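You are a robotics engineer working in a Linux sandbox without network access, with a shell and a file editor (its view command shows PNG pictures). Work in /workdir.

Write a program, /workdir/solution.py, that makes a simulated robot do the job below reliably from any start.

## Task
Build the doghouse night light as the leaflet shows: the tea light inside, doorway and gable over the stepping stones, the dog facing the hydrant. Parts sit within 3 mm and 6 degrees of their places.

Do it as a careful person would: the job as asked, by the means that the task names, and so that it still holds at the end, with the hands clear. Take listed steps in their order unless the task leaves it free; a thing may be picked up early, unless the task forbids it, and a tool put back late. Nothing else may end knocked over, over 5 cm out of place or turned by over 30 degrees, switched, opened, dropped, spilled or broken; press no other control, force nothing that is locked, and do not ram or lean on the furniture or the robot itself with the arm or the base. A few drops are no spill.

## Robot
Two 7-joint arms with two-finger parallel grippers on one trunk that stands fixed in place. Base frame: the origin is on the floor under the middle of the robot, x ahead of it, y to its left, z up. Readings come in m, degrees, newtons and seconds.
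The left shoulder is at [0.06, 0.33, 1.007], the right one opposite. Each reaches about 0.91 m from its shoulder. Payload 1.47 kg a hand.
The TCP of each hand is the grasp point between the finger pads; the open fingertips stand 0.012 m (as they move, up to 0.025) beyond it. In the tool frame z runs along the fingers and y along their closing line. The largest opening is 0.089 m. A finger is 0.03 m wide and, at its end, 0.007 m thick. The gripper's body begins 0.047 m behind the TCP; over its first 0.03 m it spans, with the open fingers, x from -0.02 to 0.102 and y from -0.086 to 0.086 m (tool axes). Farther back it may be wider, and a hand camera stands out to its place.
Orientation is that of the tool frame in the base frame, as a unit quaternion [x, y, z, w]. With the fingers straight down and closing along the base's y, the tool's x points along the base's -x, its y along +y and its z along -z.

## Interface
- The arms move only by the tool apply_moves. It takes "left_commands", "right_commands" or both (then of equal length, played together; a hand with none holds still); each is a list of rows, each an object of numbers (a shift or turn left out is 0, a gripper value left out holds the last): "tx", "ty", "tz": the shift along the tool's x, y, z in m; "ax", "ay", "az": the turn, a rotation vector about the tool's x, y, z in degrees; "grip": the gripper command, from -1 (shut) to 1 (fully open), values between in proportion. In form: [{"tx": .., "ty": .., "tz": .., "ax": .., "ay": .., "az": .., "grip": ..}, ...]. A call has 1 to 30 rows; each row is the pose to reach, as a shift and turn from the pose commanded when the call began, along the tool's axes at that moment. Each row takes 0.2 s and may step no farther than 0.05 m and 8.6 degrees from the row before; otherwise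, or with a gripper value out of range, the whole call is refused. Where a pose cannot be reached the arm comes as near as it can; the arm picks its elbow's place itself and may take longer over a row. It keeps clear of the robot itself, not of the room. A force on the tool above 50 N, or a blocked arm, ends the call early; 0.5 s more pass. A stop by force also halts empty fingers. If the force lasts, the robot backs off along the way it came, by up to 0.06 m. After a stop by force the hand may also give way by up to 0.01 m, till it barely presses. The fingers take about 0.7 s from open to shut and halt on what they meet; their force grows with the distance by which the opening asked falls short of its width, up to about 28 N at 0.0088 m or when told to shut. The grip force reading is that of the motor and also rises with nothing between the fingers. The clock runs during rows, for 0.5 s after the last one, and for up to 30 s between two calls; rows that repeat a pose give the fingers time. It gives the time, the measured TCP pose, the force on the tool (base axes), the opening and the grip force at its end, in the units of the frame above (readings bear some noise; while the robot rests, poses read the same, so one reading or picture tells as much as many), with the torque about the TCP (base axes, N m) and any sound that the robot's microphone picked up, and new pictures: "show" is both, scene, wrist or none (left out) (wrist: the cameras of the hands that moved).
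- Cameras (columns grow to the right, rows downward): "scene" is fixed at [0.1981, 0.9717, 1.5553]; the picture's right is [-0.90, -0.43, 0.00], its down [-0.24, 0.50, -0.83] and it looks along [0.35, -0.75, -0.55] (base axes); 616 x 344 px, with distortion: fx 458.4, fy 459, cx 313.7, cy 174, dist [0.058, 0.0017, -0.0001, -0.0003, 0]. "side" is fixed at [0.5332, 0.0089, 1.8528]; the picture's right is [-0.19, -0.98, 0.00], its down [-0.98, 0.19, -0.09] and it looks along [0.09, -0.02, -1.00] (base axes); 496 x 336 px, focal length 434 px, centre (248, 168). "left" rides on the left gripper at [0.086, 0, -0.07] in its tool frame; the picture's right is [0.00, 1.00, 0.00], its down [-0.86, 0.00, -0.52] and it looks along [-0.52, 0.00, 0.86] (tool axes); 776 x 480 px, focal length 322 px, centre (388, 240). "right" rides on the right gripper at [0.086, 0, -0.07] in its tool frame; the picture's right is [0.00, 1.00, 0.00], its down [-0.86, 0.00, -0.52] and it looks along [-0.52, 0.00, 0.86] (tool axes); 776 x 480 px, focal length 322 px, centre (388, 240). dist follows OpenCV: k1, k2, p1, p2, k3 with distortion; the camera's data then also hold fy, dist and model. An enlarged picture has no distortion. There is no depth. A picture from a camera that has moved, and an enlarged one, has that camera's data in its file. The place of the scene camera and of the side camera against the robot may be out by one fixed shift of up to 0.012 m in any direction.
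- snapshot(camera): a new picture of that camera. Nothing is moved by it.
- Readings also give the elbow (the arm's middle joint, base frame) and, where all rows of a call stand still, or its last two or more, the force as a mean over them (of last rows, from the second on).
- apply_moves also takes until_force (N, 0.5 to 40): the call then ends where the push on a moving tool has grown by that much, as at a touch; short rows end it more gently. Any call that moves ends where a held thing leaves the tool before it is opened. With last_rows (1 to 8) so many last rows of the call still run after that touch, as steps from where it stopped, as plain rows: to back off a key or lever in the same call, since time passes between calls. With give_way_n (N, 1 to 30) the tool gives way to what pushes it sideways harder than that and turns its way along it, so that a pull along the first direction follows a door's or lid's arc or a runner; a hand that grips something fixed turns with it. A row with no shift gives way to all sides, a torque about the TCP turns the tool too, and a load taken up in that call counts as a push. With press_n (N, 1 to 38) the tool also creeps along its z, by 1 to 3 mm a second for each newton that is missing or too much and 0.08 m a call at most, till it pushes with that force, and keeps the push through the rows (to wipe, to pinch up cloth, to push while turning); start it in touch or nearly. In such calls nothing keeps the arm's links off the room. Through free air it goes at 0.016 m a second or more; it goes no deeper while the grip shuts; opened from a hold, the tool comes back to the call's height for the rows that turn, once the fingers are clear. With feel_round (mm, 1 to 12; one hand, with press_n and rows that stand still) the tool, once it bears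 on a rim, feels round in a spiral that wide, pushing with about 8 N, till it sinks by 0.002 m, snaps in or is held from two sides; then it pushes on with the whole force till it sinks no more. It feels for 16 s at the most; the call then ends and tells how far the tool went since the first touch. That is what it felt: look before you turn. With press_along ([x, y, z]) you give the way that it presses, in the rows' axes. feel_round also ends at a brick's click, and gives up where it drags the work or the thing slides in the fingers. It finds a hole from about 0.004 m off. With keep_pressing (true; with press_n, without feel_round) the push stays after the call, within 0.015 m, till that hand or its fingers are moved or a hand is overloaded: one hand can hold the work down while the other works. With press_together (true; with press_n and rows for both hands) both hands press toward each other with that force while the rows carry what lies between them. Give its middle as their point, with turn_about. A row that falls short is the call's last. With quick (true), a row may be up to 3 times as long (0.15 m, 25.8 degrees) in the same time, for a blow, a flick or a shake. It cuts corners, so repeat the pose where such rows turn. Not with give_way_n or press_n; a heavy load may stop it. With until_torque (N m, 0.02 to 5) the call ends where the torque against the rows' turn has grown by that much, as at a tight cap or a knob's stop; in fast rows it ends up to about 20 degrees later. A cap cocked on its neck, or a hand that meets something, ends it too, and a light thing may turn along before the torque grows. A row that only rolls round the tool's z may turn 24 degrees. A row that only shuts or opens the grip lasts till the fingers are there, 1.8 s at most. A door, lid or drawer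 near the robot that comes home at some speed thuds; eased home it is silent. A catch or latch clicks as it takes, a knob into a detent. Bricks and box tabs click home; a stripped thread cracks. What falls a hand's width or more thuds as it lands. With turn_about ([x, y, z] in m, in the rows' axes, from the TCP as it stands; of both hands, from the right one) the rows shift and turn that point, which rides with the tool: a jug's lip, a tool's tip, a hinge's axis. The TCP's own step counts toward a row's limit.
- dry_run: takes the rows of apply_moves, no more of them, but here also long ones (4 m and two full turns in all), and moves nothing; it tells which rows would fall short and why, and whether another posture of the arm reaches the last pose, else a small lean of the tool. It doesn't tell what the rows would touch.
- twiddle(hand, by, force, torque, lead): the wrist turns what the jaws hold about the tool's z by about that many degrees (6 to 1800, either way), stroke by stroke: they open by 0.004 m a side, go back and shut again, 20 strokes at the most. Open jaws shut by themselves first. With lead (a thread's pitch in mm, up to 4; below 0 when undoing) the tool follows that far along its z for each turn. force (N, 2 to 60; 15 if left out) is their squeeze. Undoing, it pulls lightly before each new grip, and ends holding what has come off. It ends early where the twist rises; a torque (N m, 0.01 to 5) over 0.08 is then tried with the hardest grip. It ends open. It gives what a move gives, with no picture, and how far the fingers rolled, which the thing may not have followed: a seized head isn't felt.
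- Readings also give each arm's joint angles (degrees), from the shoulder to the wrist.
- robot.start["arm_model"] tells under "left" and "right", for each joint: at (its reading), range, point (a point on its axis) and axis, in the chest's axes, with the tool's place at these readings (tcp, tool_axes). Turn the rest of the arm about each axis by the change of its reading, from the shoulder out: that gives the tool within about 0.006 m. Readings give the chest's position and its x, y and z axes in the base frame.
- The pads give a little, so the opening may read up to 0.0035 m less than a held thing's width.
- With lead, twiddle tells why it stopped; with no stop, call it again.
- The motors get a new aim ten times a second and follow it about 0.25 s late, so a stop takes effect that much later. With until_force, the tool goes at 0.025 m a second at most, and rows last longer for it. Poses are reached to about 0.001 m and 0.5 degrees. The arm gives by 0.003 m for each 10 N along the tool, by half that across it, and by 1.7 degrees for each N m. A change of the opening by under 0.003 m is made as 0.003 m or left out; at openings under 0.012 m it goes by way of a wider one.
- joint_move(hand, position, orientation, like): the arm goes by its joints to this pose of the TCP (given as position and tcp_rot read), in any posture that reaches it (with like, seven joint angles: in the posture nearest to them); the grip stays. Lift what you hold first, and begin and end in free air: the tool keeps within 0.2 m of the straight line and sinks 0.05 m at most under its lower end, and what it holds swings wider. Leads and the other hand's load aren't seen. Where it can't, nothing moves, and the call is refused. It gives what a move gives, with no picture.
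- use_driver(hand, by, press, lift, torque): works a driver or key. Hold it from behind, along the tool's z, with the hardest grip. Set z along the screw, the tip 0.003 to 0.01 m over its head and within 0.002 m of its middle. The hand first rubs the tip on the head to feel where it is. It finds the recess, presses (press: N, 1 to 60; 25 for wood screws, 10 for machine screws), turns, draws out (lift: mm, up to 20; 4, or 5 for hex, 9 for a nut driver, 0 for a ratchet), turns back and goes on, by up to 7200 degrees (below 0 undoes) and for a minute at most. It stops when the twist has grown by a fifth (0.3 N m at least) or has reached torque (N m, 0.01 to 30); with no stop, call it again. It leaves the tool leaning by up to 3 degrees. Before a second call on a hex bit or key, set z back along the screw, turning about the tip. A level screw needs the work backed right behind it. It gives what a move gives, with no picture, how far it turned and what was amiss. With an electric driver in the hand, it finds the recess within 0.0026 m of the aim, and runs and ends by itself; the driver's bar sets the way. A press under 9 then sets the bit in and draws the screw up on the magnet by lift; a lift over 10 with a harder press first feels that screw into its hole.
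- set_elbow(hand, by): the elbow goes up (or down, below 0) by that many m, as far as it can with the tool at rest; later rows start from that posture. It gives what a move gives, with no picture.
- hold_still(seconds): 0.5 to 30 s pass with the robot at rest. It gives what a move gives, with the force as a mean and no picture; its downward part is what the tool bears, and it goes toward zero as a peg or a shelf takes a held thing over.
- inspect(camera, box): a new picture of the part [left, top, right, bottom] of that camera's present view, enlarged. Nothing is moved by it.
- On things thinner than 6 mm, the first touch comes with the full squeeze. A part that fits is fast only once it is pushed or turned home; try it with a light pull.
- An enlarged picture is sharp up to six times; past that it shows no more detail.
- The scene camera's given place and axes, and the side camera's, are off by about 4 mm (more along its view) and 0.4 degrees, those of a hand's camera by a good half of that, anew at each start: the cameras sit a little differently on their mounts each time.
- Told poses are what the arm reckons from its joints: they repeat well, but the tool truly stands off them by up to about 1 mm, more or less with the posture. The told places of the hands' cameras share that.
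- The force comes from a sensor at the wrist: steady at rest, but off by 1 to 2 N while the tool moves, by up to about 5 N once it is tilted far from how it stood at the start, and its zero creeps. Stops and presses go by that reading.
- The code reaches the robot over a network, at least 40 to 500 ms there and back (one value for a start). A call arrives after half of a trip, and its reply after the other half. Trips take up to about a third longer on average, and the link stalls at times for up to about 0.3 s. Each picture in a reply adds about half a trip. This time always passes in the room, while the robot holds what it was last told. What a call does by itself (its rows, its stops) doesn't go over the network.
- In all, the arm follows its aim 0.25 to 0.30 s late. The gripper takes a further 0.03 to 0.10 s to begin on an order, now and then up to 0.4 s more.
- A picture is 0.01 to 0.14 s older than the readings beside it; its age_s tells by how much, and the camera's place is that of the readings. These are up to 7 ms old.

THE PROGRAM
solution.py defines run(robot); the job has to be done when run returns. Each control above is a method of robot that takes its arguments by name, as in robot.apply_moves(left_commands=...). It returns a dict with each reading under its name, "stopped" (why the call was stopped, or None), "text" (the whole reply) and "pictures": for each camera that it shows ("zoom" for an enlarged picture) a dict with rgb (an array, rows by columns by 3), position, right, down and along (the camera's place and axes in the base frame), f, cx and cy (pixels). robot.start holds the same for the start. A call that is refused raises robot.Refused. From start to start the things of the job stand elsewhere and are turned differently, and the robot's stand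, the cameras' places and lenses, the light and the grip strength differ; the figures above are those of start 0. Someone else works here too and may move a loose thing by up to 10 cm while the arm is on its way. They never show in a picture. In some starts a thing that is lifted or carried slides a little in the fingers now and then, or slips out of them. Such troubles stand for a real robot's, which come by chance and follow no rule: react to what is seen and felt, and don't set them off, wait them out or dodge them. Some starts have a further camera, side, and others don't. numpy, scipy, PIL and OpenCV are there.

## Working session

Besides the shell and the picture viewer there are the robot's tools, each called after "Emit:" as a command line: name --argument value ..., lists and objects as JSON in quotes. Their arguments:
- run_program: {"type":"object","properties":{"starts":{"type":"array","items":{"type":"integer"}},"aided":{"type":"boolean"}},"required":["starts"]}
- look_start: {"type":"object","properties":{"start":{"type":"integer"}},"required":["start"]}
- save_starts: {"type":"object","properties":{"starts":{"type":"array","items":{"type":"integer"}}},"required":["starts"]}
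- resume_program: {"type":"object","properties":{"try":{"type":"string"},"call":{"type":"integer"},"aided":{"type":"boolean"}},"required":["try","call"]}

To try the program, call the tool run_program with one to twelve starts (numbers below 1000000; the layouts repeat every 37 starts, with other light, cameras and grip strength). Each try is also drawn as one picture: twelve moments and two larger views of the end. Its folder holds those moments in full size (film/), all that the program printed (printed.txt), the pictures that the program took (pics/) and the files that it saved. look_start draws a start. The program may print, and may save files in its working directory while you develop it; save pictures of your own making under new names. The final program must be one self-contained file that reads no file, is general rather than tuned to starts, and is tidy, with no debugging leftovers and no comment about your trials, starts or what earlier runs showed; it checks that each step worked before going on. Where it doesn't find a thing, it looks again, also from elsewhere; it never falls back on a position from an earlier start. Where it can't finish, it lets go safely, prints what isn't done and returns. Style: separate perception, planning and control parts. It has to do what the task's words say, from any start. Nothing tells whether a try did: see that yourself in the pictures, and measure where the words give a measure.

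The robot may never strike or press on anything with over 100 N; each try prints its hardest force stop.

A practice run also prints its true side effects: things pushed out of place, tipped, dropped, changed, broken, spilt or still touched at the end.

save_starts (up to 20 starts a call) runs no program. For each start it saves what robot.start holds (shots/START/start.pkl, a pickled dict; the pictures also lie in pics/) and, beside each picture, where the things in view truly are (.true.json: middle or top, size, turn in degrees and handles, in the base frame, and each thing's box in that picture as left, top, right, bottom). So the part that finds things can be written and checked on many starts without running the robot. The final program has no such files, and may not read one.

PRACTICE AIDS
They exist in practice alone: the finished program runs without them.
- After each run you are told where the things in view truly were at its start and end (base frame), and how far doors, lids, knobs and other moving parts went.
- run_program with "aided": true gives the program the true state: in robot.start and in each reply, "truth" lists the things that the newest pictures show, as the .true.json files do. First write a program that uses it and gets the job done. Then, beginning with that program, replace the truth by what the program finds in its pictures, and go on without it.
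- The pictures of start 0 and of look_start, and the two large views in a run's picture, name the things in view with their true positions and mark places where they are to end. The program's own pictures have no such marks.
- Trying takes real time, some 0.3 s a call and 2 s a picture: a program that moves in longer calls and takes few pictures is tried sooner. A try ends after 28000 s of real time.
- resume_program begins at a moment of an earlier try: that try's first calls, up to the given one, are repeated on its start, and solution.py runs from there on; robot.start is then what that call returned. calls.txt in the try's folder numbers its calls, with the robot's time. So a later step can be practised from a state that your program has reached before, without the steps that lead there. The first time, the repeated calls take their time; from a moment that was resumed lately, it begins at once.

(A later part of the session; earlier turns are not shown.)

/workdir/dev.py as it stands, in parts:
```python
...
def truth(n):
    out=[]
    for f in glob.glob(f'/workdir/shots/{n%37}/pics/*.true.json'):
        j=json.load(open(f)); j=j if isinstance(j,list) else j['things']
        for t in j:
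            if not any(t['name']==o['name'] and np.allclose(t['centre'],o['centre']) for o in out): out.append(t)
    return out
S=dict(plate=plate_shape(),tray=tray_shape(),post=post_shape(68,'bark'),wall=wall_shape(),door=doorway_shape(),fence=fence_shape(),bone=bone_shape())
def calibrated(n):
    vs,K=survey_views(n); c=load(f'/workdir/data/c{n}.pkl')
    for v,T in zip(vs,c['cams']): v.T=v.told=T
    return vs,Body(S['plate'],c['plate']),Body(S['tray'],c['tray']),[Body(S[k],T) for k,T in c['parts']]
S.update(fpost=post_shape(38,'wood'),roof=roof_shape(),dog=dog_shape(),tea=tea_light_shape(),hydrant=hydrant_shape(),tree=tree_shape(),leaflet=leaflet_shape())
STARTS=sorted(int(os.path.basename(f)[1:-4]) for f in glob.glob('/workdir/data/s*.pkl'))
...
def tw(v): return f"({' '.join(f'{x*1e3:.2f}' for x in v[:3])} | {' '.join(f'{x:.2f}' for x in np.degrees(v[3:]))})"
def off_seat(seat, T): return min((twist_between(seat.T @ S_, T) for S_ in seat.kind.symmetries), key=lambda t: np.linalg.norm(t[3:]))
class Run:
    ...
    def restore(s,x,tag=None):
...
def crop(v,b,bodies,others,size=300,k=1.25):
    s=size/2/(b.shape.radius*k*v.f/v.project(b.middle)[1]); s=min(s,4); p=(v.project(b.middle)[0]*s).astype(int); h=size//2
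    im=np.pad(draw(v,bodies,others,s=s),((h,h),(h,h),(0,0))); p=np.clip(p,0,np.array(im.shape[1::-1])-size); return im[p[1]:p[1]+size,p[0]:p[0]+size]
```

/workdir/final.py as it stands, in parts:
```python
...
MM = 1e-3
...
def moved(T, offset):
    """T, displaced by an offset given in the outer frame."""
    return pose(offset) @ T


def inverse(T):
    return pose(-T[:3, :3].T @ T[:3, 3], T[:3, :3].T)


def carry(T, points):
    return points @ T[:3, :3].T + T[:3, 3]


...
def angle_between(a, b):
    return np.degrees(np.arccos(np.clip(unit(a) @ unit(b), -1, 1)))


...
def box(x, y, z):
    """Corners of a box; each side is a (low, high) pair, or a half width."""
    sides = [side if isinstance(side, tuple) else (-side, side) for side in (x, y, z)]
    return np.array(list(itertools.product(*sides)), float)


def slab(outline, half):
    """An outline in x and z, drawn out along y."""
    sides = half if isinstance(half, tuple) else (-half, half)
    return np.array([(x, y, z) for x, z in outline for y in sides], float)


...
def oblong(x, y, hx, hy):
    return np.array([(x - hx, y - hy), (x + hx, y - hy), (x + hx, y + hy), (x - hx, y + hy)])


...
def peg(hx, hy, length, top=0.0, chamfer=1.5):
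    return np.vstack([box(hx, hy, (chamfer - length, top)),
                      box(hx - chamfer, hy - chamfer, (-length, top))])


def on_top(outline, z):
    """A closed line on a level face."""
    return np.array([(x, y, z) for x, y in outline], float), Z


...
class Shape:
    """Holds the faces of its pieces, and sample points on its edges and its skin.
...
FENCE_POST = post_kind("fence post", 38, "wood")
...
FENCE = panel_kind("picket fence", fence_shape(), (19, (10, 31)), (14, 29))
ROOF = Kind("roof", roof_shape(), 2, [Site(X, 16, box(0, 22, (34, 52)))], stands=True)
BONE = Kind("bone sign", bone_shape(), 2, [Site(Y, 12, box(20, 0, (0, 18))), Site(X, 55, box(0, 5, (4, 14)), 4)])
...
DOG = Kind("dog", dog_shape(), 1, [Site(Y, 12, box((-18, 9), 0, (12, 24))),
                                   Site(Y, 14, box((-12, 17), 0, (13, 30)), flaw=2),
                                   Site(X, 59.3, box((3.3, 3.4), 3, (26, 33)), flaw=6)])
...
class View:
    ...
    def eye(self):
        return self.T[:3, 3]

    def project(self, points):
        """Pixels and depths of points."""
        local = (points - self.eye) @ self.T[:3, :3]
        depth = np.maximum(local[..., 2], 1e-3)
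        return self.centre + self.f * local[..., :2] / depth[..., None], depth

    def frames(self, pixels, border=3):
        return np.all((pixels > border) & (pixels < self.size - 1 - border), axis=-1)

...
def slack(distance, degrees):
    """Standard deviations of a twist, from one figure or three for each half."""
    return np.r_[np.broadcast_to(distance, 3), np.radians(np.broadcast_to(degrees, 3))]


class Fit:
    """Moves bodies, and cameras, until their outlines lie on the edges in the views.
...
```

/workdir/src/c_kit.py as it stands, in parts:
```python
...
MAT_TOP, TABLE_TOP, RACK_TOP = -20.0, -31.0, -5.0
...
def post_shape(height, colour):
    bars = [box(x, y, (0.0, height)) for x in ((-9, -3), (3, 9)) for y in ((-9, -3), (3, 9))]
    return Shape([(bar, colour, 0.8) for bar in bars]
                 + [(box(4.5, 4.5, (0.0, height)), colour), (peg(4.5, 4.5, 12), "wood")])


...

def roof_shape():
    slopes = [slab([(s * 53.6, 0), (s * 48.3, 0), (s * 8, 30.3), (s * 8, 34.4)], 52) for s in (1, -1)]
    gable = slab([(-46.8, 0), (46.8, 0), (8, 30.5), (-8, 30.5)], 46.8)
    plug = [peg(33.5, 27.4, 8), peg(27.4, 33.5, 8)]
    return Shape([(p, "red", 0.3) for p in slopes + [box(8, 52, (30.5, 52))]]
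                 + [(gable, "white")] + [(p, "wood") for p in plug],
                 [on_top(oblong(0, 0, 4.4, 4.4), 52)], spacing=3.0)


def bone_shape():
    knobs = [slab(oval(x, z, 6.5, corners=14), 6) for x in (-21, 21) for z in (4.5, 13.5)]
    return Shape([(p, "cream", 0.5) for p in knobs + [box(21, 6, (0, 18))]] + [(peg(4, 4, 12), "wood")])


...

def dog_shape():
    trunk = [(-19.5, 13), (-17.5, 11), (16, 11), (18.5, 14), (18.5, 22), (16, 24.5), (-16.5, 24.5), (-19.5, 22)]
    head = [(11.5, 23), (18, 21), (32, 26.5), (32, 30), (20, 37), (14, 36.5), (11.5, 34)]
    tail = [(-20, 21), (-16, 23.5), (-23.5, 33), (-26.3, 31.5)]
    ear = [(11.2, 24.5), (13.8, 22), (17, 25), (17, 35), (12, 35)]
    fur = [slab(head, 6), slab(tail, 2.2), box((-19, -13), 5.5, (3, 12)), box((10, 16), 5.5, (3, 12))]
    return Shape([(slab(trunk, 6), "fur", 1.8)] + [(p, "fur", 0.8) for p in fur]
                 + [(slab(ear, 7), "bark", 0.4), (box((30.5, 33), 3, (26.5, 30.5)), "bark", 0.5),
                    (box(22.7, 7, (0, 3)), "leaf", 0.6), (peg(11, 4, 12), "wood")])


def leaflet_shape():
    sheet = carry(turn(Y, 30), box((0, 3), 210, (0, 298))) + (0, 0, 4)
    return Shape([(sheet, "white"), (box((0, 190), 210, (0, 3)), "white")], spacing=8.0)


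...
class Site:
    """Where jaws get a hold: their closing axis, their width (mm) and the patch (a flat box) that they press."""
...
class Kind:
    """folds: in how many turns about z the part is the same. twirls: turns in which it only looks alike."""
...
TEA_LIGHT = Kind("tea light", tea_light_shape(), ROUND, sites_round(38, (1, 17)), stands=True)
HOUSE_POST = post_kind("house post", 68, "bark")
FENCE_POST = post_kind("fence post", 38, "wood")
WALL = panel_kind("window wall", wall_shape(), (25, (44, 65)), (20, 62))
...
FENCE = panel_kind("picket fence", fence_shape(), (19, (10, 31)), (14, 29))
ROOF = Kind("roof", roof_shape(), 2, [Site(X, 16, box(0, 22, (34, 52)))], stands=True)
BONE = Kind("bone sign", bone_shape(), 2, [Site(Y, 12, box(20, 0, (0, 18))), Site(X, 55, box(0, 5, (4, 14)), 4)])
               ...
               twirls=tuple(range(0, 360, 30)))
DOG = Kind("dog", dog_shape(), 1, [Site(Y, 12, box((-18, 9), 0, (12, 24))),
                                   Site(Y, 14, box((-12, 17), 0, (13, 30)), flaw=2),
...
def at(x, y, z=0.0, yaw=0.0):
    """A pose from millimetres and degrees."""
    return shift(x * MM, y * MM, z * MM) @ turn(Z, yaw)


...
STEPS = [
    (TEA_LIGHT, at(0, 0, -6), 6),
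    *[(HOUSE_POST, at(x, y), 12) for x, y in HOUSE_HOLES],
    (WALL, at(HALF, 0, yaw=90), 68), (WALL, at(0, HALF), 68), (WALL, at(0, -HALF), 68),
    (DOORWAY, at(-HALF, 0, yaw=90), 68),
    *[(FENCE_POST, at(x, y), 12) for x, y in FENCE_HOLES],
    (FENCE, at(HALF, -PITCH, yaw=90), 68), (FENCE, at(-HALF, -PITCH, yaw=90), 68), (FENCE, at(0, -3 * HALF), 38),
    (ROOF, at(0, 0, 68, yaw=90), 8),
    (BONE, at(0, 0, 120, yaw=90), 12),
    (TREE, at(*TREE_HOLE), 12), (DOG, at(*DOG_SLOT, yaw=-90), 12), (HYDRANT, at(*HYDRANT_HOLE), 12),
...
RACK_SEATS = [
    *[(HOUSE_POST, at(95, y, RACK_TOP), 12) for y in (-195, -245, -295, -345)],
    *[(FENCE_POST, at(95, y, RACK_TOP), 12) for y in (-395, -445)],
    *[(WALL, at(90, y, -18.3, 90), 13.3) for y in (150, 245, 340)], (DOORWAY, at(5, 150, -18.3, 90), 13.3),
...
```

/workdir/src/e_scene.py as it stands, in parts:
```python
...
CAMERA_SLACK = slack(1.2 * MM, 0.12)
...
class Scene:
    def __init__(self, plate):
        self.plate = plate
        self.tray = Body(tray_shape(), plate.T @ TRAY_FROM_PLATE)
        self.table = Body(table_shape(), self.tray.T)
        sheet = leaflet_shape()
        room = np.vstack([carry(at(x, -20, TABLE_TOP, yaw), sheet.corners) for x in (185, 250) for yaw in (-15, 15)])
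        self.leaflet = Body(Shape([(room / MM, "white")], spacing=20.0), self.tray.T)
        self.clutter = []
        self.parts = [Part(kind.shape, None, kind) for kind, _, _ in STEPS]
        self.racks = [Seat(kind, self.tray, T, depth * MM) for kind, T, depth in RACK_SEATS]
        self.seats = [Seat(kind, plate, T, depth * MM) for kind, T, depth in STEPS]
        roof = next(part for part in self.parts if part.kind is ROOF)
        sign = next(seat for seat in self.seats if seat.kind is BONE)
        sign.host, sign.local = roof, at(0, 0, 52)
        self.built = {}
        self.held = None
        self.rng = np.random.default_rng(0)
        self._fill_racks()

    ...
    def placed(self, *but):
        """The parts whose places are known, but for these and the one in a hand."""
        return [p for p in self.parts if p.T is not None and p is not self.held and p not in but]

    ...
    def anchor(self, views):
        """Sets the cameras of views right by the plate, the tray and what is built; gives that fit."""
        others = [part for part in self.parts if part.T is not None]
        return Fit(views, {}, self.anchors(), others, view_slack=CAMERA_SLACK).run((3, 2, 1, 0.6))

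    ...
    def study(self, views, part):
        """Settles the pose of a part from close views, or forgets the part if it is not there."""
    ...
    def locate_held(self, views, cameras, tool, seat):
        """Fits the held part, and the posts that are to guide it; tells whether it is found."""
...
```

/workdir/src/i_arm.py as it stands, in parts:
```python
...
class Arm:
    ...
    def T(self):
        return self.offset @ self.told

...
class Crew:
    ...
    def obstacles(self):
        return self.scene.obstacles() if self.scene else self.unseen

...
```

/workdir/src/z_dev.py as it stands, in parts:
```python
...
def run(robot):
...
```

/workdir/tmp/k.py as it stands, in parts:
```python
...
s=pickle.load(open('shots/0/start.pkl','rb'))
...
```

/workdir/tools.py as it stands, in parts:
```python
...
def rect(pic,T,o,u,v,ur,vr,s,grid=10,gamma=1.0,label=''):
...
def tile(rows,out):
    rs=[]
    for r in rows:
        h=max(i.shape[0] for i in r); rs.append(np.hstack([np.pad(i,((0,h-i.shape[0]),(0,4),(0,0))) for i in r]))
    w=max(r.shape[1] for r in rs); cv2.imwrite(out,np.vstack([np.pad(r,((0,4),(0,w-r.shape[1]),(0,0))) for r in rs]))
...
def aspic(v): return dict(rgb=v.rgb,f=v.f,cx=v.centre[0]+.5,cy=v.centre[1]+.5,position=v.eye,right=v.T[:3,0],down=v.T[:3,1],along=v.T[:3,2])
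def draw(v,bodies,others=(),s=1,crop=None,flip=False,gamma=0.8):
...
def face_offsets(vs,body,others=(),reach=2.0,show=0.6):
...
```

View /workdir/tmp/v.png

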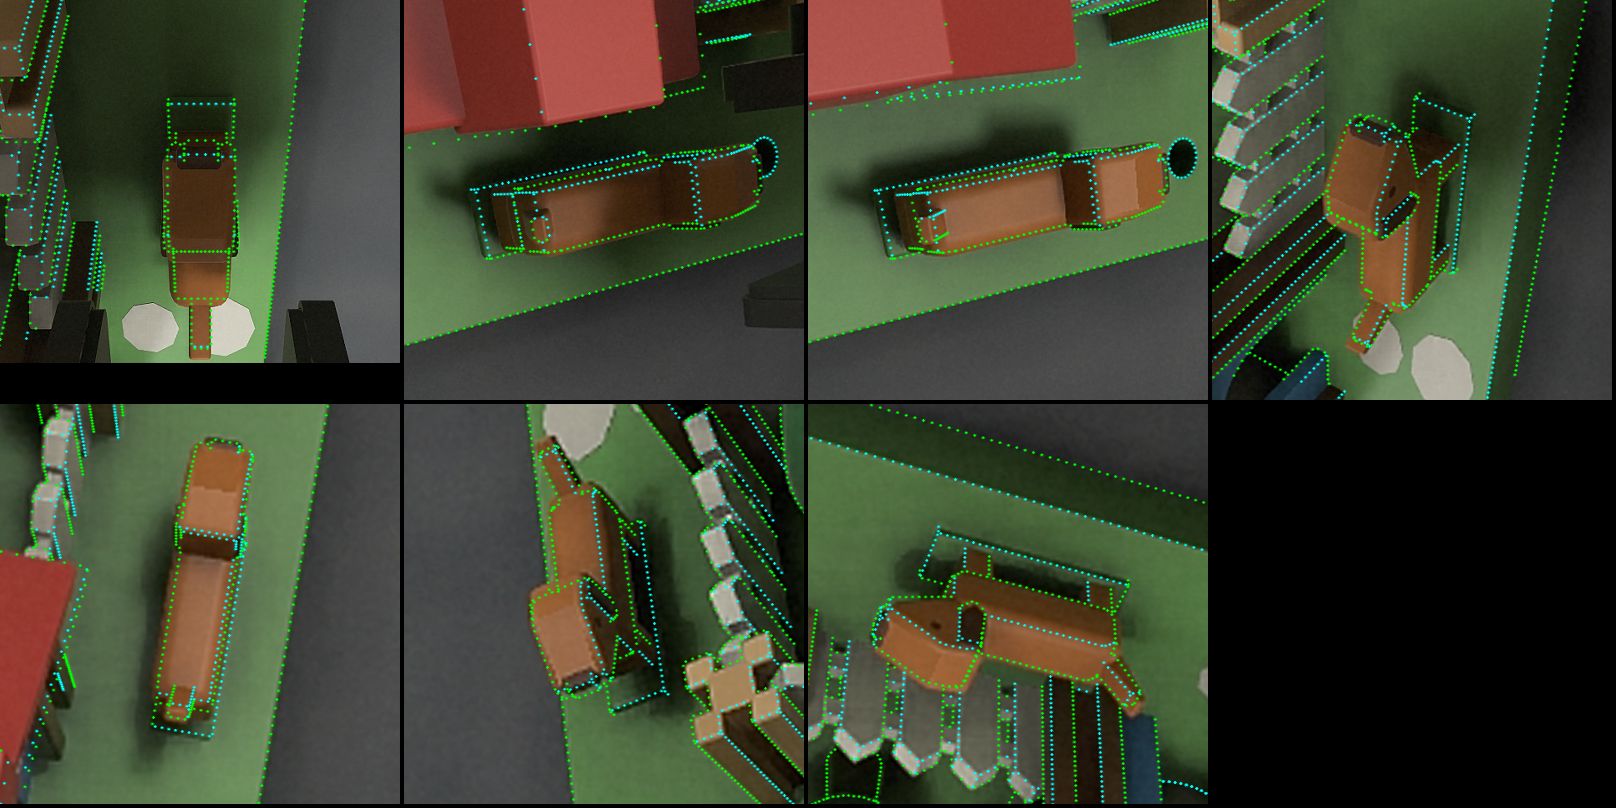

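```bash
cd /workdir; cat > tmp/t8.py <<'EOF'
exec(open('/workdir/dev.py').read())
r=Run('013'); VS=[]
for c,tag in((429,'check_seated'),(434,'study'),(440,'search_all')):
    sc,vs,a=r.restore(c,tag); VS+=vs
dog=next(p for p in sc.parts if p.kind is DOG); seat=next(s for s in sc.seats if s.kind is DOG); dog.T=seat.T
roof=next(p for p in sc.parts if p.kind is ROOF)
Fit(VS,{},[sc.plate],sc.placed(),view_slack=CAMERA_SLACK).run((3,2,1,.6))
print('dog'); face_offsets(VS,dog,sc.obstacles(dog),2.5)
VS=[]
for c,tag in((375,'check_seated'),(387,'locate_held'),(393,'check_seated'),(411,'check_seated'),(429,'check_seated'),(434,'study'),(440,'search_all')):
    s2,vs,a=r.restore(c,tag); VS+=vs
Fit(VS,{},[sc.plate,*[p for p in sc.placed() if p.kind in(FENCE_POST,FENCE)]],sc.placed(),view_slack=CAMERA_SLACK).run((3,2,1,.6))
print('roof',tw(off_seat(sc.seats[14],roof.T))); face_offsets(VS,roof,sc.obstacles(roof),2.5)
row=[crop(v,roof,[roof],sc.obstacles(roof),400,1.1) for v in VS if v.frames(v.project(roof.middle)[0])][:8]
tile([row[:4],row[4:]],'tmp/v.png')
EOF
python3 tmp/t8.py
```

```text
dog
 piece 0 [-1, 0, 0] 19.5->19.84; [-0.64, 0, 0.77] 29.4->30.68; [0, -1, 0] 6.0->6.58; [0, 0, -1] -11->-11.48; [0, 0, 1] 24.5->24.15; [0, 1, 0] 6.0->7.17
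 piece 1 [-1, 0, 0] -11.5->-116; [-0.71, 0, 0.71] 15.9->17.68; [-0.08, 0, 1] 35.2->35.26; [0.37, 0, -0.93] -13.0->-14.09; [0.5, 0, 0.86] 42.0->42.02; [1, 0, 0] 32.0->32.12
 piece 2 [-0.86, 0, -0.51] 6.3->6.39; [-0.47, 0, 0.88] 40.2->41.96; [0, -1, 0] 2.2->2.25; [0, 1, 0] 2.2->2.85; [0.78, 0, 0.62] 2.0->1.84
 piece 3 [0, -1, 0] 5.5->6.15; [0, 1, 0] 5.5->6.73
 piece 4 [-1, 0, 0] -10.0->-9.39
 piece 5 [-1, 0, 0.08] -9.3->-8.28; [0, -1, 0] 7.0->6.77; [0, 0, 1] 35.0->36.36; [0, 1, 0] 7.0->7.04; [0.68, 0, -0.73] -6.6->-7.29
 piece 6 [0, -1, 0] 3.0->3.34; [1, 0, 0] 33.0->33.18
 piece 7 [-1, 0, 0] 22.7->23.32; [0, 0, 1] 3.0->2.88; [1, 0, 0] 22.7->22.60
 piece 8 
roof (0.14 -1.16 -0.48 | -0.32 -0.45 -0.18)
 piece 0 [-0.6, 0, -0.8] -29.0->-29.02; [0, -1, 0] 52.0->50.10; [0, 0, -1] -0.0->1.26; [0, 1, 0] 52.0->52.06; [0.6, 0, 0.8] 32.3->31.76
 piece 1 [-0.6, 0, 0.8] 32.3->31.52; [0.6, 0, -0.8] -29.0->-312
 piece 2 [-1, 0, 0] 8.0->7.29; [0, 0, 1] 52.0->51.74; [1, 0, 0] 8.0->8.47
 piece 3 [0, -1, 0] 46.8->46.08
 piece 4 
 piece 5 
```

View /workdir/tmp/v.png

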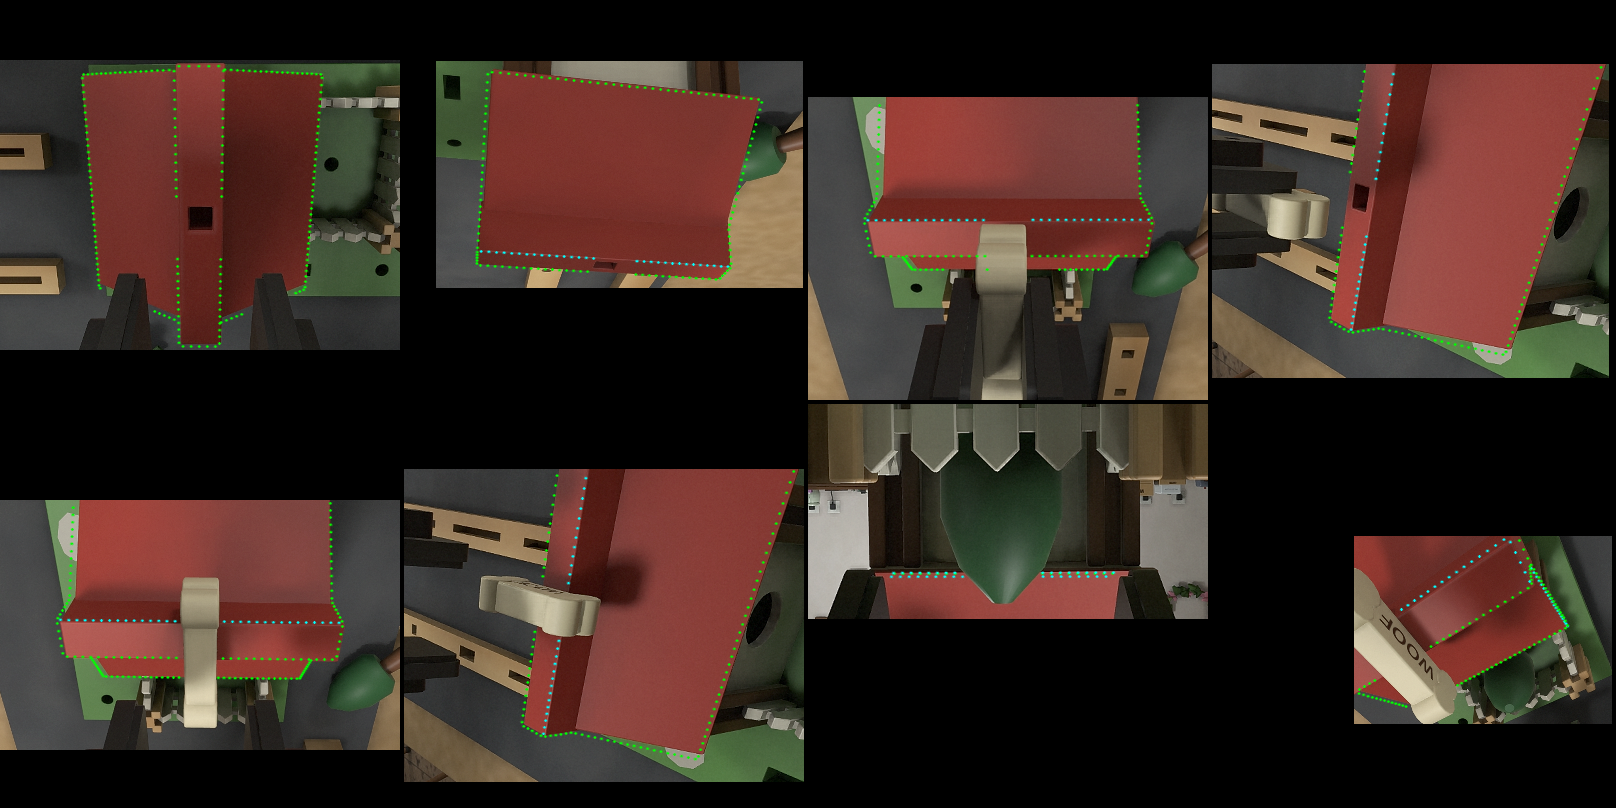

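```bash
cd /workdir; grep -n " open " runs/013_start1/log.txt | sed -n '/\[3[6-9][0-9] \|\[4[0-2][0-9] /p' | cut -c1-120; cat > tmp/t9.py <<'EOF'
exec(open('/workdir/dev.py').read())
r=Run('013'); rows=[]
sc,vs,a=r.restore(28,'search_all'); bone=next(p for p in sc.parts if p.kind is BONE); row=[]
sc,vs2,a=r.restore(440,'search_all'); b2=next(p for p in sc.parts if p.kind is BONE)
for b,V in((bone,vs),(b2,vs2)):
  for v in V:
    if v.frames(v.project(b.middle)[0],5):
        e=carry(inverse(b.T),v.eye); s=np.sign(e[1])
        row.append(rect(aspic(v),b.T,(0,6*s,0),(-s,0,0),(0,0,1),(-32,32),(-5,24),4,grid=100,label=f'{v.eye[0]-b.T[0,3]:.2f}'))
rows.append(row[:6]); row=[]
sc,vs,a=r.restore(440,'search_all'); seat=next(s for s in sc.seats if s.kind is DOG)
v=vs[2]; s=np.sign(carry(inverse(seat.T),v.eye)[1]); row.append(rect(aspic(v),seat.T,(0,7*s,0),(1,0,0),(0,0,1),(-35,40),(-15,45),10,grid=5,gamma=.6))
sc,vs,a=r.restore(52,'study'); dog=a[0]; sc.study(vs,dog)
for v in vs[1:]:
    e=carry(inverse(dog.T),v.eye); print(e); s=np.sign(e[1]); row.append(rect(aspic(v),dog.T,(0,7*s,0),(1,0,0),(0,0,1),(-35,40),(-15,45),10,grid=5,gamma=.6))
rows.append(row); tile(rows,'tmp/v.png')
EOF
python3 tmp/t9.py; ls -la data ../workdir/tmp/dogcams.pkl >/dev/null; python3 - <<'EOF'
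exec(open('/workdir/dev.py').read())
for n in (0,1,25): print([ (t['name'],t['size']) for t in truth(n) if t['name'] in('wooden dog','doghouse roof','bone sign')])
EOF
```

```text
185:[364 894s]    cmd right 1 {} open 16.0 gf 23.0 F [-0.1  0.6  0. ] None
187:[372 913s]    cmd right 1 {} open 30.4 gf 0.0 F [ 0.4  0.6 -0.2] None
190:[376 918s]    cmd left 1 {} open 25.8 gf 0.0 F [-0.5 -0.5  0.7] None
192:[381 927s]    cmd left 1 {} open 12.2 gf 22.4 F [-0.6  0.   0.9] None
198:[390 952s]    cmd left 1 {} open 25.8 gf 0.0 F [-0.5 -0.1  0.9] None
201:[394 958s]    cmd right 1 {} open 48.3 gf 0.1 F [0.1 0.3 0.6] None
203:[399 968s]    cmd right 1 {} open 33.4 gf 22.9 F [-0.1  0.6  0.1] None
206:[408 991s]    cmd right 1 {} open 47.5 gf 0.2 F [0.4 0.2 0.6] None
209:[412 997s]    cmd right 1 {} open 27.7 gf 0.0 F [0.1 0.  0.6] None
212:[418 1013s]    cmd right 1 {} open 14.1 gf 22.7 F [0.2 0.5 0.8] None
215:[426 1032s]    cmd right 1 {} open 28.1 gf 0.1 F [0.4 0.3 0.2] None
[ 0.1134 -0.1542  0.1261]
[('wooden dog', [0.059, 0.014, 0.049]), ('bone sign', [0.055, 0.012, 0.032]), ('doghouse roof', [0.108, 0.104, 0.06])]
[('wooden dog', [0.059, 0.014, 0.049]), ('bone sign', [0.055, 0.012, 0.032]), ('doghouse roof', [0.108, 0.104, 0.06])]
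[('wooden dog', [0.059, 0.014, 0.049]), ('bone sign', [0.055, 0.012, 0.032]), ('doghouse roof', [0.108, 0.104, 0.06])]
```

View /workdir/tmp/v.png

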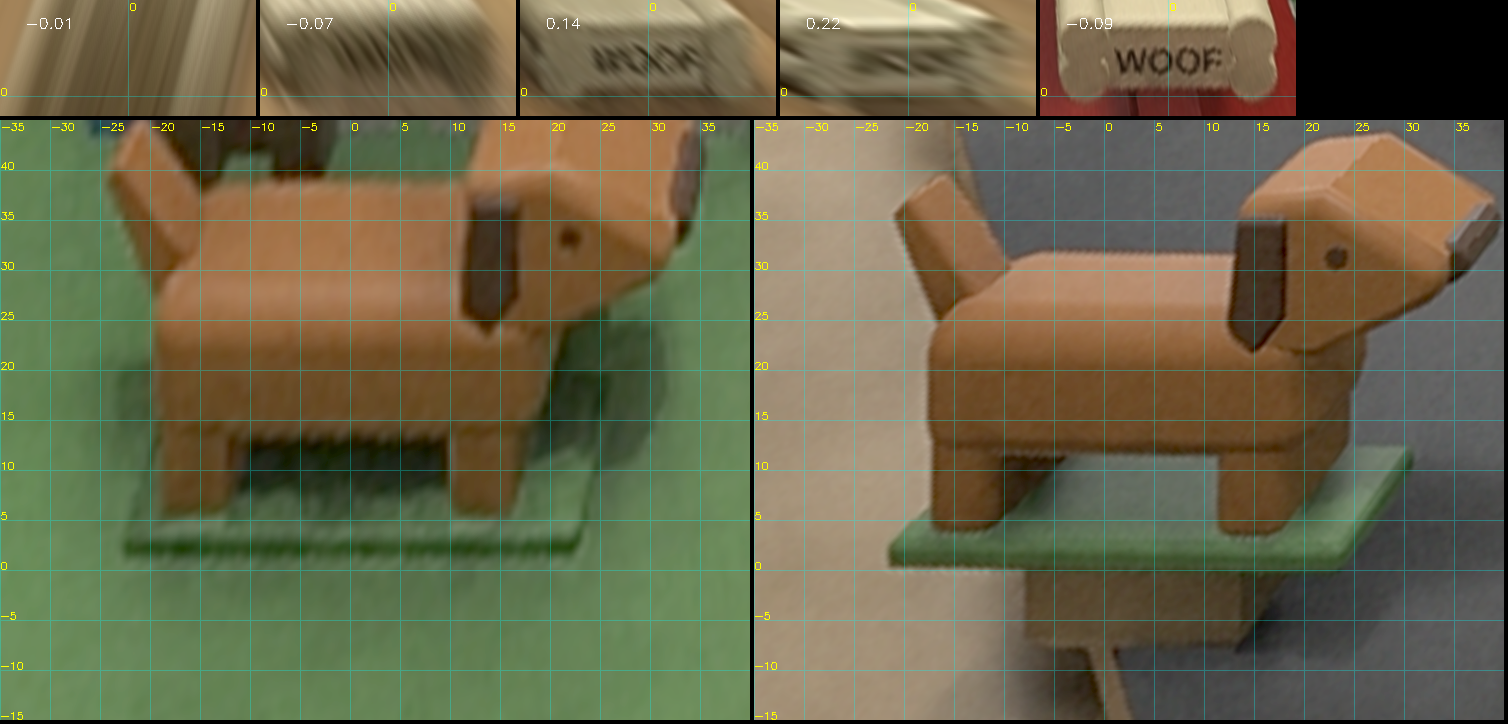

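```bash
cd /workdir; cat > tmp/t8.py <<'EOF'
exec(open('/workdir/dev.py').read())
r=Run('013')
def gather(calls):
    VS=[]
    for c in calls: sc,vs,a=r.restore(c); VS+=vs
    return sc,VS
sc,VS=gather([114,125,131,141,148,154,166,173,179,193])
Fit(VS,{},[sc.plate],sc.placed(),view_slack=CAMERA_SLACK).run((3,2,1,.6))
p=sc.built[sc.seats[1]]; p.T=sc.seats[1].T@np.round(inverse(sc.seats[1].T)@p.T)
print('post'); face_offsets(VS,p,[sc.plate],3)
sc,VS=gather([270,281,287,298,305])
Fit(VS,{},[sc.plate],sc.placed(),view_slack=CAMERA_SLACK).run((3,2,1,.6))
p=sc.built[sc.seats[9]]; p.T=sc.seats[9].T@np.round(inverse(sc.seats[9].T)@p.T)
print('fpost'); face_offsets(VS,p,[sc.plate],3)
sc,VS=gather([96,108,114,125,131,141,148,154])
Fit(VS,{},[sc.plate],sc.placed(),view_slack=CAMERA_SLACK).run((3,2,1,.6))
p=sc.built[sc.seats[0]]; Fit(VS,{p:slack(MM,.05)},[],sc.placed()).run(); print('tea',tw(off_seat(sc.seats[0],p.T)),angle_between(p.T[:3,2],Z)); face_offsets(VS,p,[],2)
print('plate'); face_offsets(VS,sc.plate,sc.placed(),2)
row=[]
for c in (108,125,264,281):
    sc,vs,a=r.restore(c); sc.locate_held(vs,sc.anchor(vs),a[1],a[2]); row.append(crop(vs[1],sc.held,[sc.held],[],420,1.0))
tile([row],'tmp/v.png')
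print([ (t['name'],t['size']) for t in truth(1) if 'post' in t['name']][::4])
EOF
python3 tmp/t8.py
```

```text
post
 piece 0 [-1, 0, 0] 9.0->8.66; [0, -1, 0] 9.0->8.80; [0, 0, -1] -0.0->-0.08; [0, 0, 1] 68.0->66.30; [0, 1, 0] -3.0->-2.79; [1, 0, 0] -3.0->-2.48
 piece 1 [0, -1, 0] -3.0->-2.76; [0, 1, 0] 9.0->8.84
 piece 2 [-1, 0, 0] -3.0->-3.23; [1, 0, 0] 9.0->9.24
 piece 3 
 piece 4 [-1, 0, 0] 4.5->4.27; [0, -1, 0] 4.5->4.57; [0, 1, 0] 4.5->4.64; [1, 0, 0] 4.5->4.82
 piece 5 
fpost
 piece 0 [-1, 0, 0] 9.0->8.49; [0, -1, 0] 9.0->9.08; [0, 0, 1] 38.0->36.77; [0, 1, 0] -3.0->-2.96; [1, 0, 0] -3.0->-2.57
 piece 1 [0, -1, 0] -3.0->-2.53; [0, 1, 0] 9.0->8.93
 piece 2 [-1, 0, 0] -3.0->-3.35; [1, 0, 0] 9.0->9.33
 piece 3 
 piece 4 [-1, 0, 0] 4.5->4.22; [0, -1, 0] 4.5->4.56; [0, 1, 0] 4.5->4.56; [1, 0, 0] 4.5->4.57
 piece 5 
tea (-0.61 -0.23 1.81 | 1.28 0.18 0.49) 1.3577262528338196
 piece 0 [-1, -0.1, 0] 18.9->18.90; [-1, 0.1, 0] 18.9->18.90; [-0.96, -0.29, 0] 18.9->18.89; [-0.96, 0.29, 0] 18.9->19.00; [-0.88, -0.47, 0] 18.9->18.87; [-0.88, 0.47, 0] 18.9->19.14; [-0.77, -0.63, 0] 18.9->18.91; [-0.77, 0.63, 0] 18.9->19.16; [-0.63, -0.77, 0] 18.9->18.97; [-0.63, 0.77, 0] 18.9->18.88; [-0.47, -0.88, 0] 18.9->19.05; [-0.47, 0.88, 0] 18.9->18.88; [-0.29, -0.96, 0] 18.9->19.07; [-0.29, 0.96, 0] 18.9->18.94; [-0.1, -1, 0] 18.9->19.03; [-0.1, 1, 0] 18.9->18.95; [0, 0, -1] -0.0->-2.05; [0, 0, 1] 18.0->17.92; [0.1, -1, 0] 18.9->18.97; [0.1, 1, 0] 18.9->19.06; [0.29, -0.96, 0] 18.9->19.04; [0.29, 0.96, 0] 18.9->19.11; [0.47, -0.88, 0] 18.9->19.12; [0.47, 0.88, 0] 18.9->19.07; [0.63, -0.77, 0] 18.9->19.18; [0.63, 0.77, 0] 18.9->18.97; [0.77, -0.63, 0] 18.9->19.05; [0.77, 0.63, 0] 18.9->18.95; [0.88, -0.47, 0] 18.9->19.03; [0.88, 0.47, 0] 18.9->19.09; [0.96, -0.29, 0] 18.9->18.90; [0.96, 0.29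, 0] 18.9->18.91; [1, -0.1, 0] 18.9->18.95; [1, 0.1, 0] 18.9->18.93
 piece 1 [-0.95, -0.25, -0.2] -1.3->-1.21; [-0.95, 0.25, -0.2] -1.3->-0.85; [-0.94, -0.25, 0.23] 9.8->9.58; [-0.94, 0.25, 0.23] 9.8->9.85; [-0.92, -0.25, 0.3] 12.1->11.59; [-0.92, 0.25, 0.3] 12.1->11.97; [-0.69, 0.69, -0.2] -1.3->-0.74; [-0.69, 0.69, 0.23] 9.8->10.11; [-0.67, -0.67, 0.3] 12.1->11.37; [-0.25, 0.94, 0.23] 9.8->10.12; [-0.25, 0.92, 0.3] 12.1->12.24; [0.25, -0.95, -0.2] -1.3->-1.50; [0.69, -0.69, 0.23] 9.8->9.13; [0.69, -0.69, -0.2] -1.3->-1.36; [0.69, 0.69, -0.2] -1.3->-0.68; [0.92, -0.25, 0.3] 12.1->11.48; [0.92, 0.25, 0.3] 12.1->11.79; [0.94, -0.25, 0.23] 9.8->9.43; [0.94, 0.25, 0.23] 9.8->9.73; [0.95, -0.25, -0.2] -1.3->-1.22; [0.95, 0.25, -0.2] -1.3->-1.10
plate
 piece 0 [-1, 0, 0] 92.4->92.43; [0, -1, 0] 142.4->142.52; [0, 0, -1] 18.0->17.63; [0, 0, 1] -0.0->-0.07; [0, 1, 0] 67.5->67.65; [1, 0, 0] 59.5->59.52
 piece 1 [-1, -0.08, 0] 19.7->19.46; [-1, 0.08, 0] 19.7->19.71; [-0.97, -0.23, 0] 19.7->18.84; [-0.97, 0.23, 0] 19.7->18.50; [-0.92, -0.38, 0] 19.7->18.71; [-0.92, 0.38, 0] 19.7->19.83; [-0.85, -0.52, 0] 19.7->19.70; [-0.85, 0.52, 0] 19.7->19.38; [-0.76, -0.65, 0] 19.7->19.07; [-0.76, 0.65, 0] 19.7->19.82; [-0.65, -0.76, 0] 19.7->19.55; [-0.65, 0.76, 0] 19.7->19.96; [-0.52, -0.85, 0] 19.7->19.62; [-0.52, 0.85, 0] 19.7->19.78; [-0.38, -0.92, 0] 19.7->19.64; [-0.38, 0.92, 0] 19.7->19.73; [-0.23, -0.97, 0] 19.7->19.67; [-0.23, 0.97, 0] 19.7->19.55; [-0.08, -1, 0] 19.7->19.63; [-0.08, 1, 0] 19.7->19.65; [0.08, -1, 0] 19.7->18.77; [0.08, 1, 0] 19.7->19.57; [0.23, -0.97, 0] 19.7->19.66; [0.23, 0.97, 0] 19.7->19.73; [0.38, -0.92, 0] 19.7->19.71; [0.38, 0.92, 0] 19.7->19.69; [0.52, -0.85, 0] 19.7->19.69; [0.52, 0.85, 0] 19.7->19.67; [0.65, -0.76, 0] 19.7->19.72; [0.65, 0.76, 0] 19.7->19.71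; [0.76, -0.65, 0] 19.7->19.71; [0.76, 0.65, 0] 19.7->19.76; [0.85, -0.52, 0] 19.7->19.90; [0.85, 0.52, 0] 19.7->19.71; [0.92, -0.38, 0] 19.7->19.61; [0.92, 0.38, 0] 19.7->19.70; [0.97, -0.23, 0] 19.7->19.58; [0.97, 0.23, 0] 19.7->19.68; [1, -0.08, 0] 19.7->19.62; [1, 0.08, 0] 19.7->19.60
[('house post', [0.018, 0.018, 0.08]), ('fence post', [0.018, 0.018, 0.05])]
```

View /workdir/tmp/v.png

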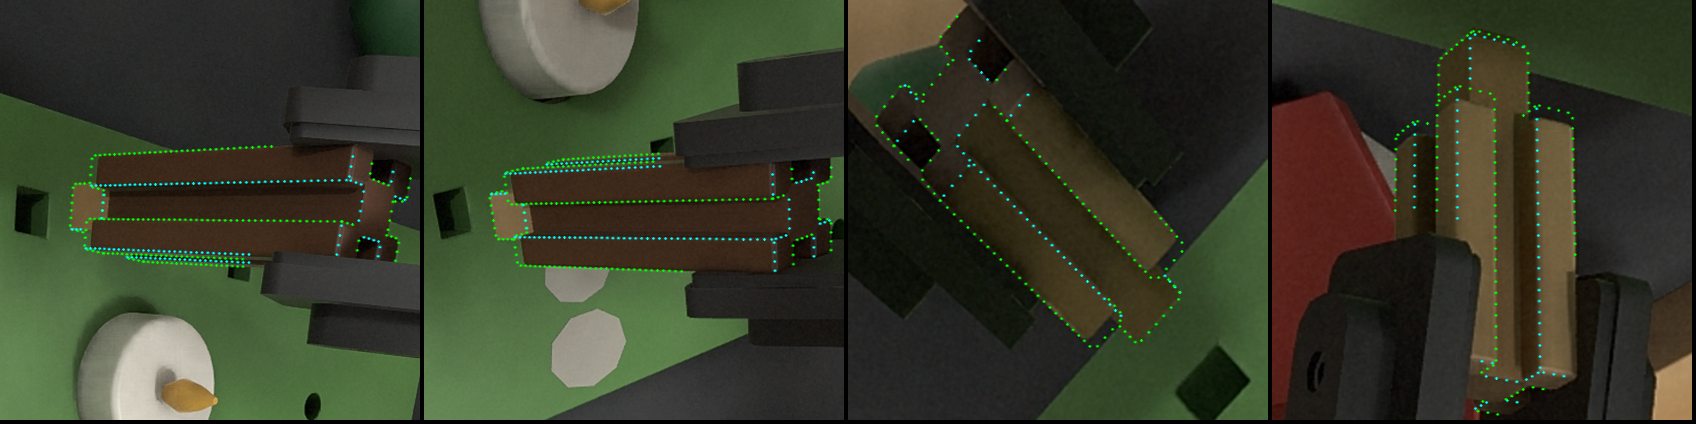

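```bash
cd /workdir; python3 - <<'EOF'
p='/workdir/src/c_kit.py'; s=open(p).read()
def rep(a,b):
    global s
    assert a in s,a
    s=s.replace(a,b)
rep('(peg(4.5, 4.5, 12), "wood")','(peg(4.5, 4.5, 14), "wood")')
rep('"house post", 68','"house post", 66'); rep('"fence post", 38','"fence post", 36')
rep('at(0, 0, -6), 6','at(0, 0, -4), 4')
rep('*[(HOUSE_POST, at(x, y), 12)','*[(HOUSE_POST, at(x, y), 14)'); rep('*[(FENCE_POST, at(x, y), 12)','*[(FENCE_POST, at(x, y), 14)')
s=s.replace('), 68)','), 66)').replace('HALF), 38)','HALF), 36)')
rep('at(0, 0, 68, yaw=90), 8','at(0, 0, 66, yaw=90), 7'); rep('at(0, 0, 120, yaw=90)','at(0, 0, 119, yaw=90)')
rep('(HOUSE_POST, at(95, y, RACK_TOP), 12)','(HOUSE_POST, at(95, y, RACK_TOP + 2), 12)'); rep('(FENCE_POST, at(95, y, RACK_TOP), 12)','(FENCE_POST, at(95, y, RACK_TOP + 2), 12)')
i=s.index('def roof_shape'); j=s.index('def bone_shape')
s=s[:i]+'''def roof_shape():
    slopes = [slab([(s * 54.2, 0), (s * 49.6, 0), (s * 8, 31.3), (s * 8, 35.1)], 51.5) for s in (1, -1)]
    gable = slab([(-47, 0), (47, 0), (8, 31.5), (-8, 31.5)], 46.6)
    plug = [peg(33.5, 27.4, 7), peg(27.4, 33.5, 7)]
    return Shape([(p, "red", 0.3) for p in slopes + [box(8, 52, (31.5, 53))]]
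                 + [(gable, "white")] + [(p, "wood") for p in plug],
                 [on_top(oblong(0, 0, 4.4, 4.4), 53)], spacing=3.0)


'''+s[j:]
rep('box(0, 22, (34, 52))','box(0, 22, (35, 53))')
i=s.index('def dog_shape'); j=s.index('def leaflet_shape')
s=s[:i]+'''def dog_shape():
    trunk = [(-19.6, 13.5), (-17.6, 11.5), (16, 11.5), (18.5, 14.5), (18.5, 22), (16, 24.8), (-17.2, 24.8), (-19.6, 22.5)]
    head = [(11.3, 23.5), (18, 21.7), (32, 27.3), (32, 30.3), (20, 37.3), (13.2, 36.8), (11.3, 35.3)]
    tail = [(-20, 21.3), (-16, 23.8), (-24, 34), (-26.6, 32.6)]
    ear = [(10.8, 25), (13.5, 22.6), (16.6, 25.5), (16.6, 35.8), (11.4, 35.8)]
    fur = [slab(head, 6.2), slab(tail, 2.5), box((-19.2, -13), 6.2, (3, 12.5)), box((9.6, 16), 6.2, (3, 12.5))]
    return Shape([(slab(trunk, 6.8), "fur", 2.2)] + [(p, "fur", 0.8) for p in fur]
                 + [(slab(ear, 7), "bark", 0.4), (box((30.5, 33), 3.2, (27, 31)), "bark", 0.5),
                    (box(22.9, 7, (0, 3.3)), "leaf", 0.6), (peg(11, 4, 12), "wood")])


'''+s[j:]
i=s.index('DOG = Kind('); j=s.index('def at(')
s=s[:i]+'''DOG = Kind("dog", dog_shape(), 1, [Site(Y, 14, box((-18, 17), 0, (12, 25))),
                                   Site(X, 59.6, box((3.1, 3.3), 3, (26, 33)), flaw=6)])


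'''+s[j:]
open(p,'w').write(s)
p='/workdir/src/e_scene.py'; s=open(p).read()
rep('at(0, 0, 52)','at(0, 0, 53)')
open(p,'w').write(s)
EOF
sed -i "s/post_shape(68/post_shape(66/; s/post_shape(38/post_shape(36/" dev.py
cat > tmp/t8.py <<'EOF'
exec(open('/workdir/dev.py').read())
r=Run('013')
def gather(calls):
    VS=[]
    for c in calls: sc,vs,a=r.restore(c); VS+=vs
    return sc,VS
sc,VS=gather([375,387,393,411,429,434,440])
for p in sc.placed():
    if p.kind in(FENCE_POST,HOUSE_POST): p.T[2,3]=sc.plate.T[2,3]
Fit(VS,{},[sc.plate,*[p for p in sc.placed() if p.kind in(FENCE_POST,FENCE)]],sc.placed(),view_slack=CAMERA_SLACK).run((3,2,1,.6))
roof=next(p for p in sc.parts if p.kind is ROOF); roof.T=moved(roof.T,-1.5*MM*Z); Fit(VS,{roof:slack((MM,MM,.05*MM),(.05,.05,1))},[],sc.placed()).run()
print('roof',tw(off_seat(sc.seats[14],roof.T))); face_offsets(VS,roof,sc.obstacles(roof),2.5)
for n in (1,2,9,25):
    vs,plate,tray,parts=calibrated(n); print(n); face_offsets(vs,tray,[plate,*parts],4,show=.3)
sc,vs,a=r.restore(272); sc2,vs2,a=r.restore(361); sc3,vs3,a=r.restore(116)
row=[]
for s_,v in((sc,vs[0]),(sc2,vs2[0]),(sc3,vs3[0])):
    v.T=v.told; row.append(draw(v,[s_.tray,s_.plate],s_.placed(),s=.75))
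tile([row],'tmp/v.png')
EOF
python3 tmp/t8.py
```

```text
roof (0.42 0.06 0.11 | -0.16 -0.22 -0.18)
 piece 0 [-0.6, 0, -0.8] -29.8->-31.93; [0, -1, 0] 51.5->516; [0, 0, -1] -0.0->-0.10; [0, 1, 0] 51.5->50.84; [0.6, 0, 0.8] 32.8->32.81
 piece 1 [-0.6, 0, 0.8] 32.8->32.90
 piece 2 [-1, 0, 0] 8.0->7.80; [0, -1, 0] 52.0->52.19; [0, 0, 1] 53.0->53.11; [0, 1, 0] 52.0->51.80; [1, 0, 0] 8.0->7.96
 piece 3 [0, -1, 0] 46.6->47.02
 piece 4 
 piece 5 
1
 piece 0 [-1, 0, 0] 165.0->165.03; [0, -1, 0] 475.0->475.04; [0, 0, -1] 31->31.22; [0, 0, 1] -20.0->-20.10; [0, 1, 0] 405.0->405.02; [1, 0, 0] 135.0->134.98
 piece 1 [0, 0, -1] 20.3->18.67
 piece 2 [-1, 0, 0] -79.0->-78.77; [0, -1, 0] -105.0->-104.92; [0, 0, 1] -5.0->-4.87; [0, 1, 0] 390.0->390.14; [1, 0, 0] 101->101.15
 piece 3 [-1, 0, 0] 6.0->6.20; [1, 0, 0] 16.0->16.16
 piece 4 [-1, 0, 0] 96.0->96.11; [1, 0, 0] -74.0->-73.85
 piece 5 [-1, 0, 0] -80.0->-80.08; [0, -1, 0] 465.0->466.13; [1, 0, 0] 110.0->110.38
 piece 6 [-1, 0, 0] 10.0->10.03; [0, -1, 0] 445.0->444.74; [0, 1, 0] -335.0->-334.96; [1, 0, 0] 20.0->19.75
2
 piece 0 [-1, 0, 0] 165.0->165.01; [0, -1, 0] 475.0->474.99; [0, 0, -1] 31->30.76; [0, 0, 1] -20.0->-20.04; [0, 1, 0] 405.0->405.04; [1, 0, 0] 135.0->134.96
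 piece 1 [0, 0, -1] 20.3->20.76
 piece 2 [-1, 0, 0] -79.0->-78.83; [0, -1, 0] -105.0->-104.96; [0, 0, 1] -5.0->-5.11; [0, 1, 0] 390.0->390.41; [1, 0, 0] 101->101.20
 piece 3 [-1, 0, 0] 6.0->6.16; [1, 0, 0] 16.0->16.26
 piece 4 [-1, 0, 0] 96.0->96.15; [1, 0, 0] -74.0->-73.83
 piece 5 [-1, 0, 0] -80.0->-80.25; [0, -1, 0] 465.0->465.10; [0, 1, 0] -175.0->-175.77; [1, 0, 0] 110.0->110.47
 piece 6 [-1, 0, 0] 10.0->10.07; [0, -1, 0] 445.0->445.00; [0, 1, 0] -335.0->-335.04; [1, 0, 0] 20.0->19.86
9
 piece 0 [-1, 0, 0] 165.0->165.06; [0, -1, 0] 475.0->475.00; [0, 0, -1] 31->30.81; [0, 0, 1] -20.0->-20.15; [0, 1, 0] 405.0->405.06; [1, 0, 0] 135.0->135.03
 piece 1 [0, 0, -1] 20.3->20.76
 piece 2 [-1, 0, 0] -79.0->-78.86; [0, -1, 0] -105.0->-105.02; [0, 0, 1] -5.0->-4.94; [0, 1, 0] 390.0->390.13; [1, 0, 0] 101->1013
 piece 3 [-1, 0, 0] 6.0->6.10; [1, 0, 0] 16.0->16.09
 piece 4 [-1, 0, 0] 96.0->96.01; [1, 0, 0] -74.0->-73.95
 piece 5 [-1, 0, 0] -80.0->-80.07; [0, -1, 0] 465.0->465.52; [0, 1, 0] -175.0->-175.87; [1, 0, 0] 110.0->110.83
 piece 6 [-1, 0, 0] 10.0->10.31; [0, -1, 0] 445.0->445.30; [0, 1, 0] -335.0->-334.85; [1, 0, 0] 20.0->20.06
25
 piece 0 [-1, 0, 0] 165.0->165.03; [0, -1, 0] 475.0->474.96; [0, 0, -1] 31->30.73; [0, 0, 1] -20.0->-20.12; [0, 1, 0] 405.0->405.07; [1, 0, 0] 135.0->135.00
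 piece 1 [0, 0, -1] 20.3->20.54
 piece 2 [-1, 0, 0] -79.0->-78.85; [0, -1, 0] -105.0->-104.93; [0, 0, 1] -5.0->-5.10; [0, 1, 0] 390.0->390.44; [1, 0, 0] 101->101.23
 piece 3 [-1, 0, 0] 6.0->6.17; [1, 0, 0] 16.0->16.26
 piece 4 [-1, 0, 0] 96.0->96.15; [1, 0, 0] -74.0->-73.84
 piece 5 [-1, 0, 0] -80.0->-80.17; [0, -1, 0] 465.0->465.29; [0, 1, 0] -175.0->-175.78; [1, 0, 0] 110.0->110.66
 piece 6 [-1, 0, 0] 10.0->10.19; [0, -1, 0] 445.0->445.17; [0, 1, 0] -335.0->-334.87; [1, 0, 0] 20.0->20.00
```

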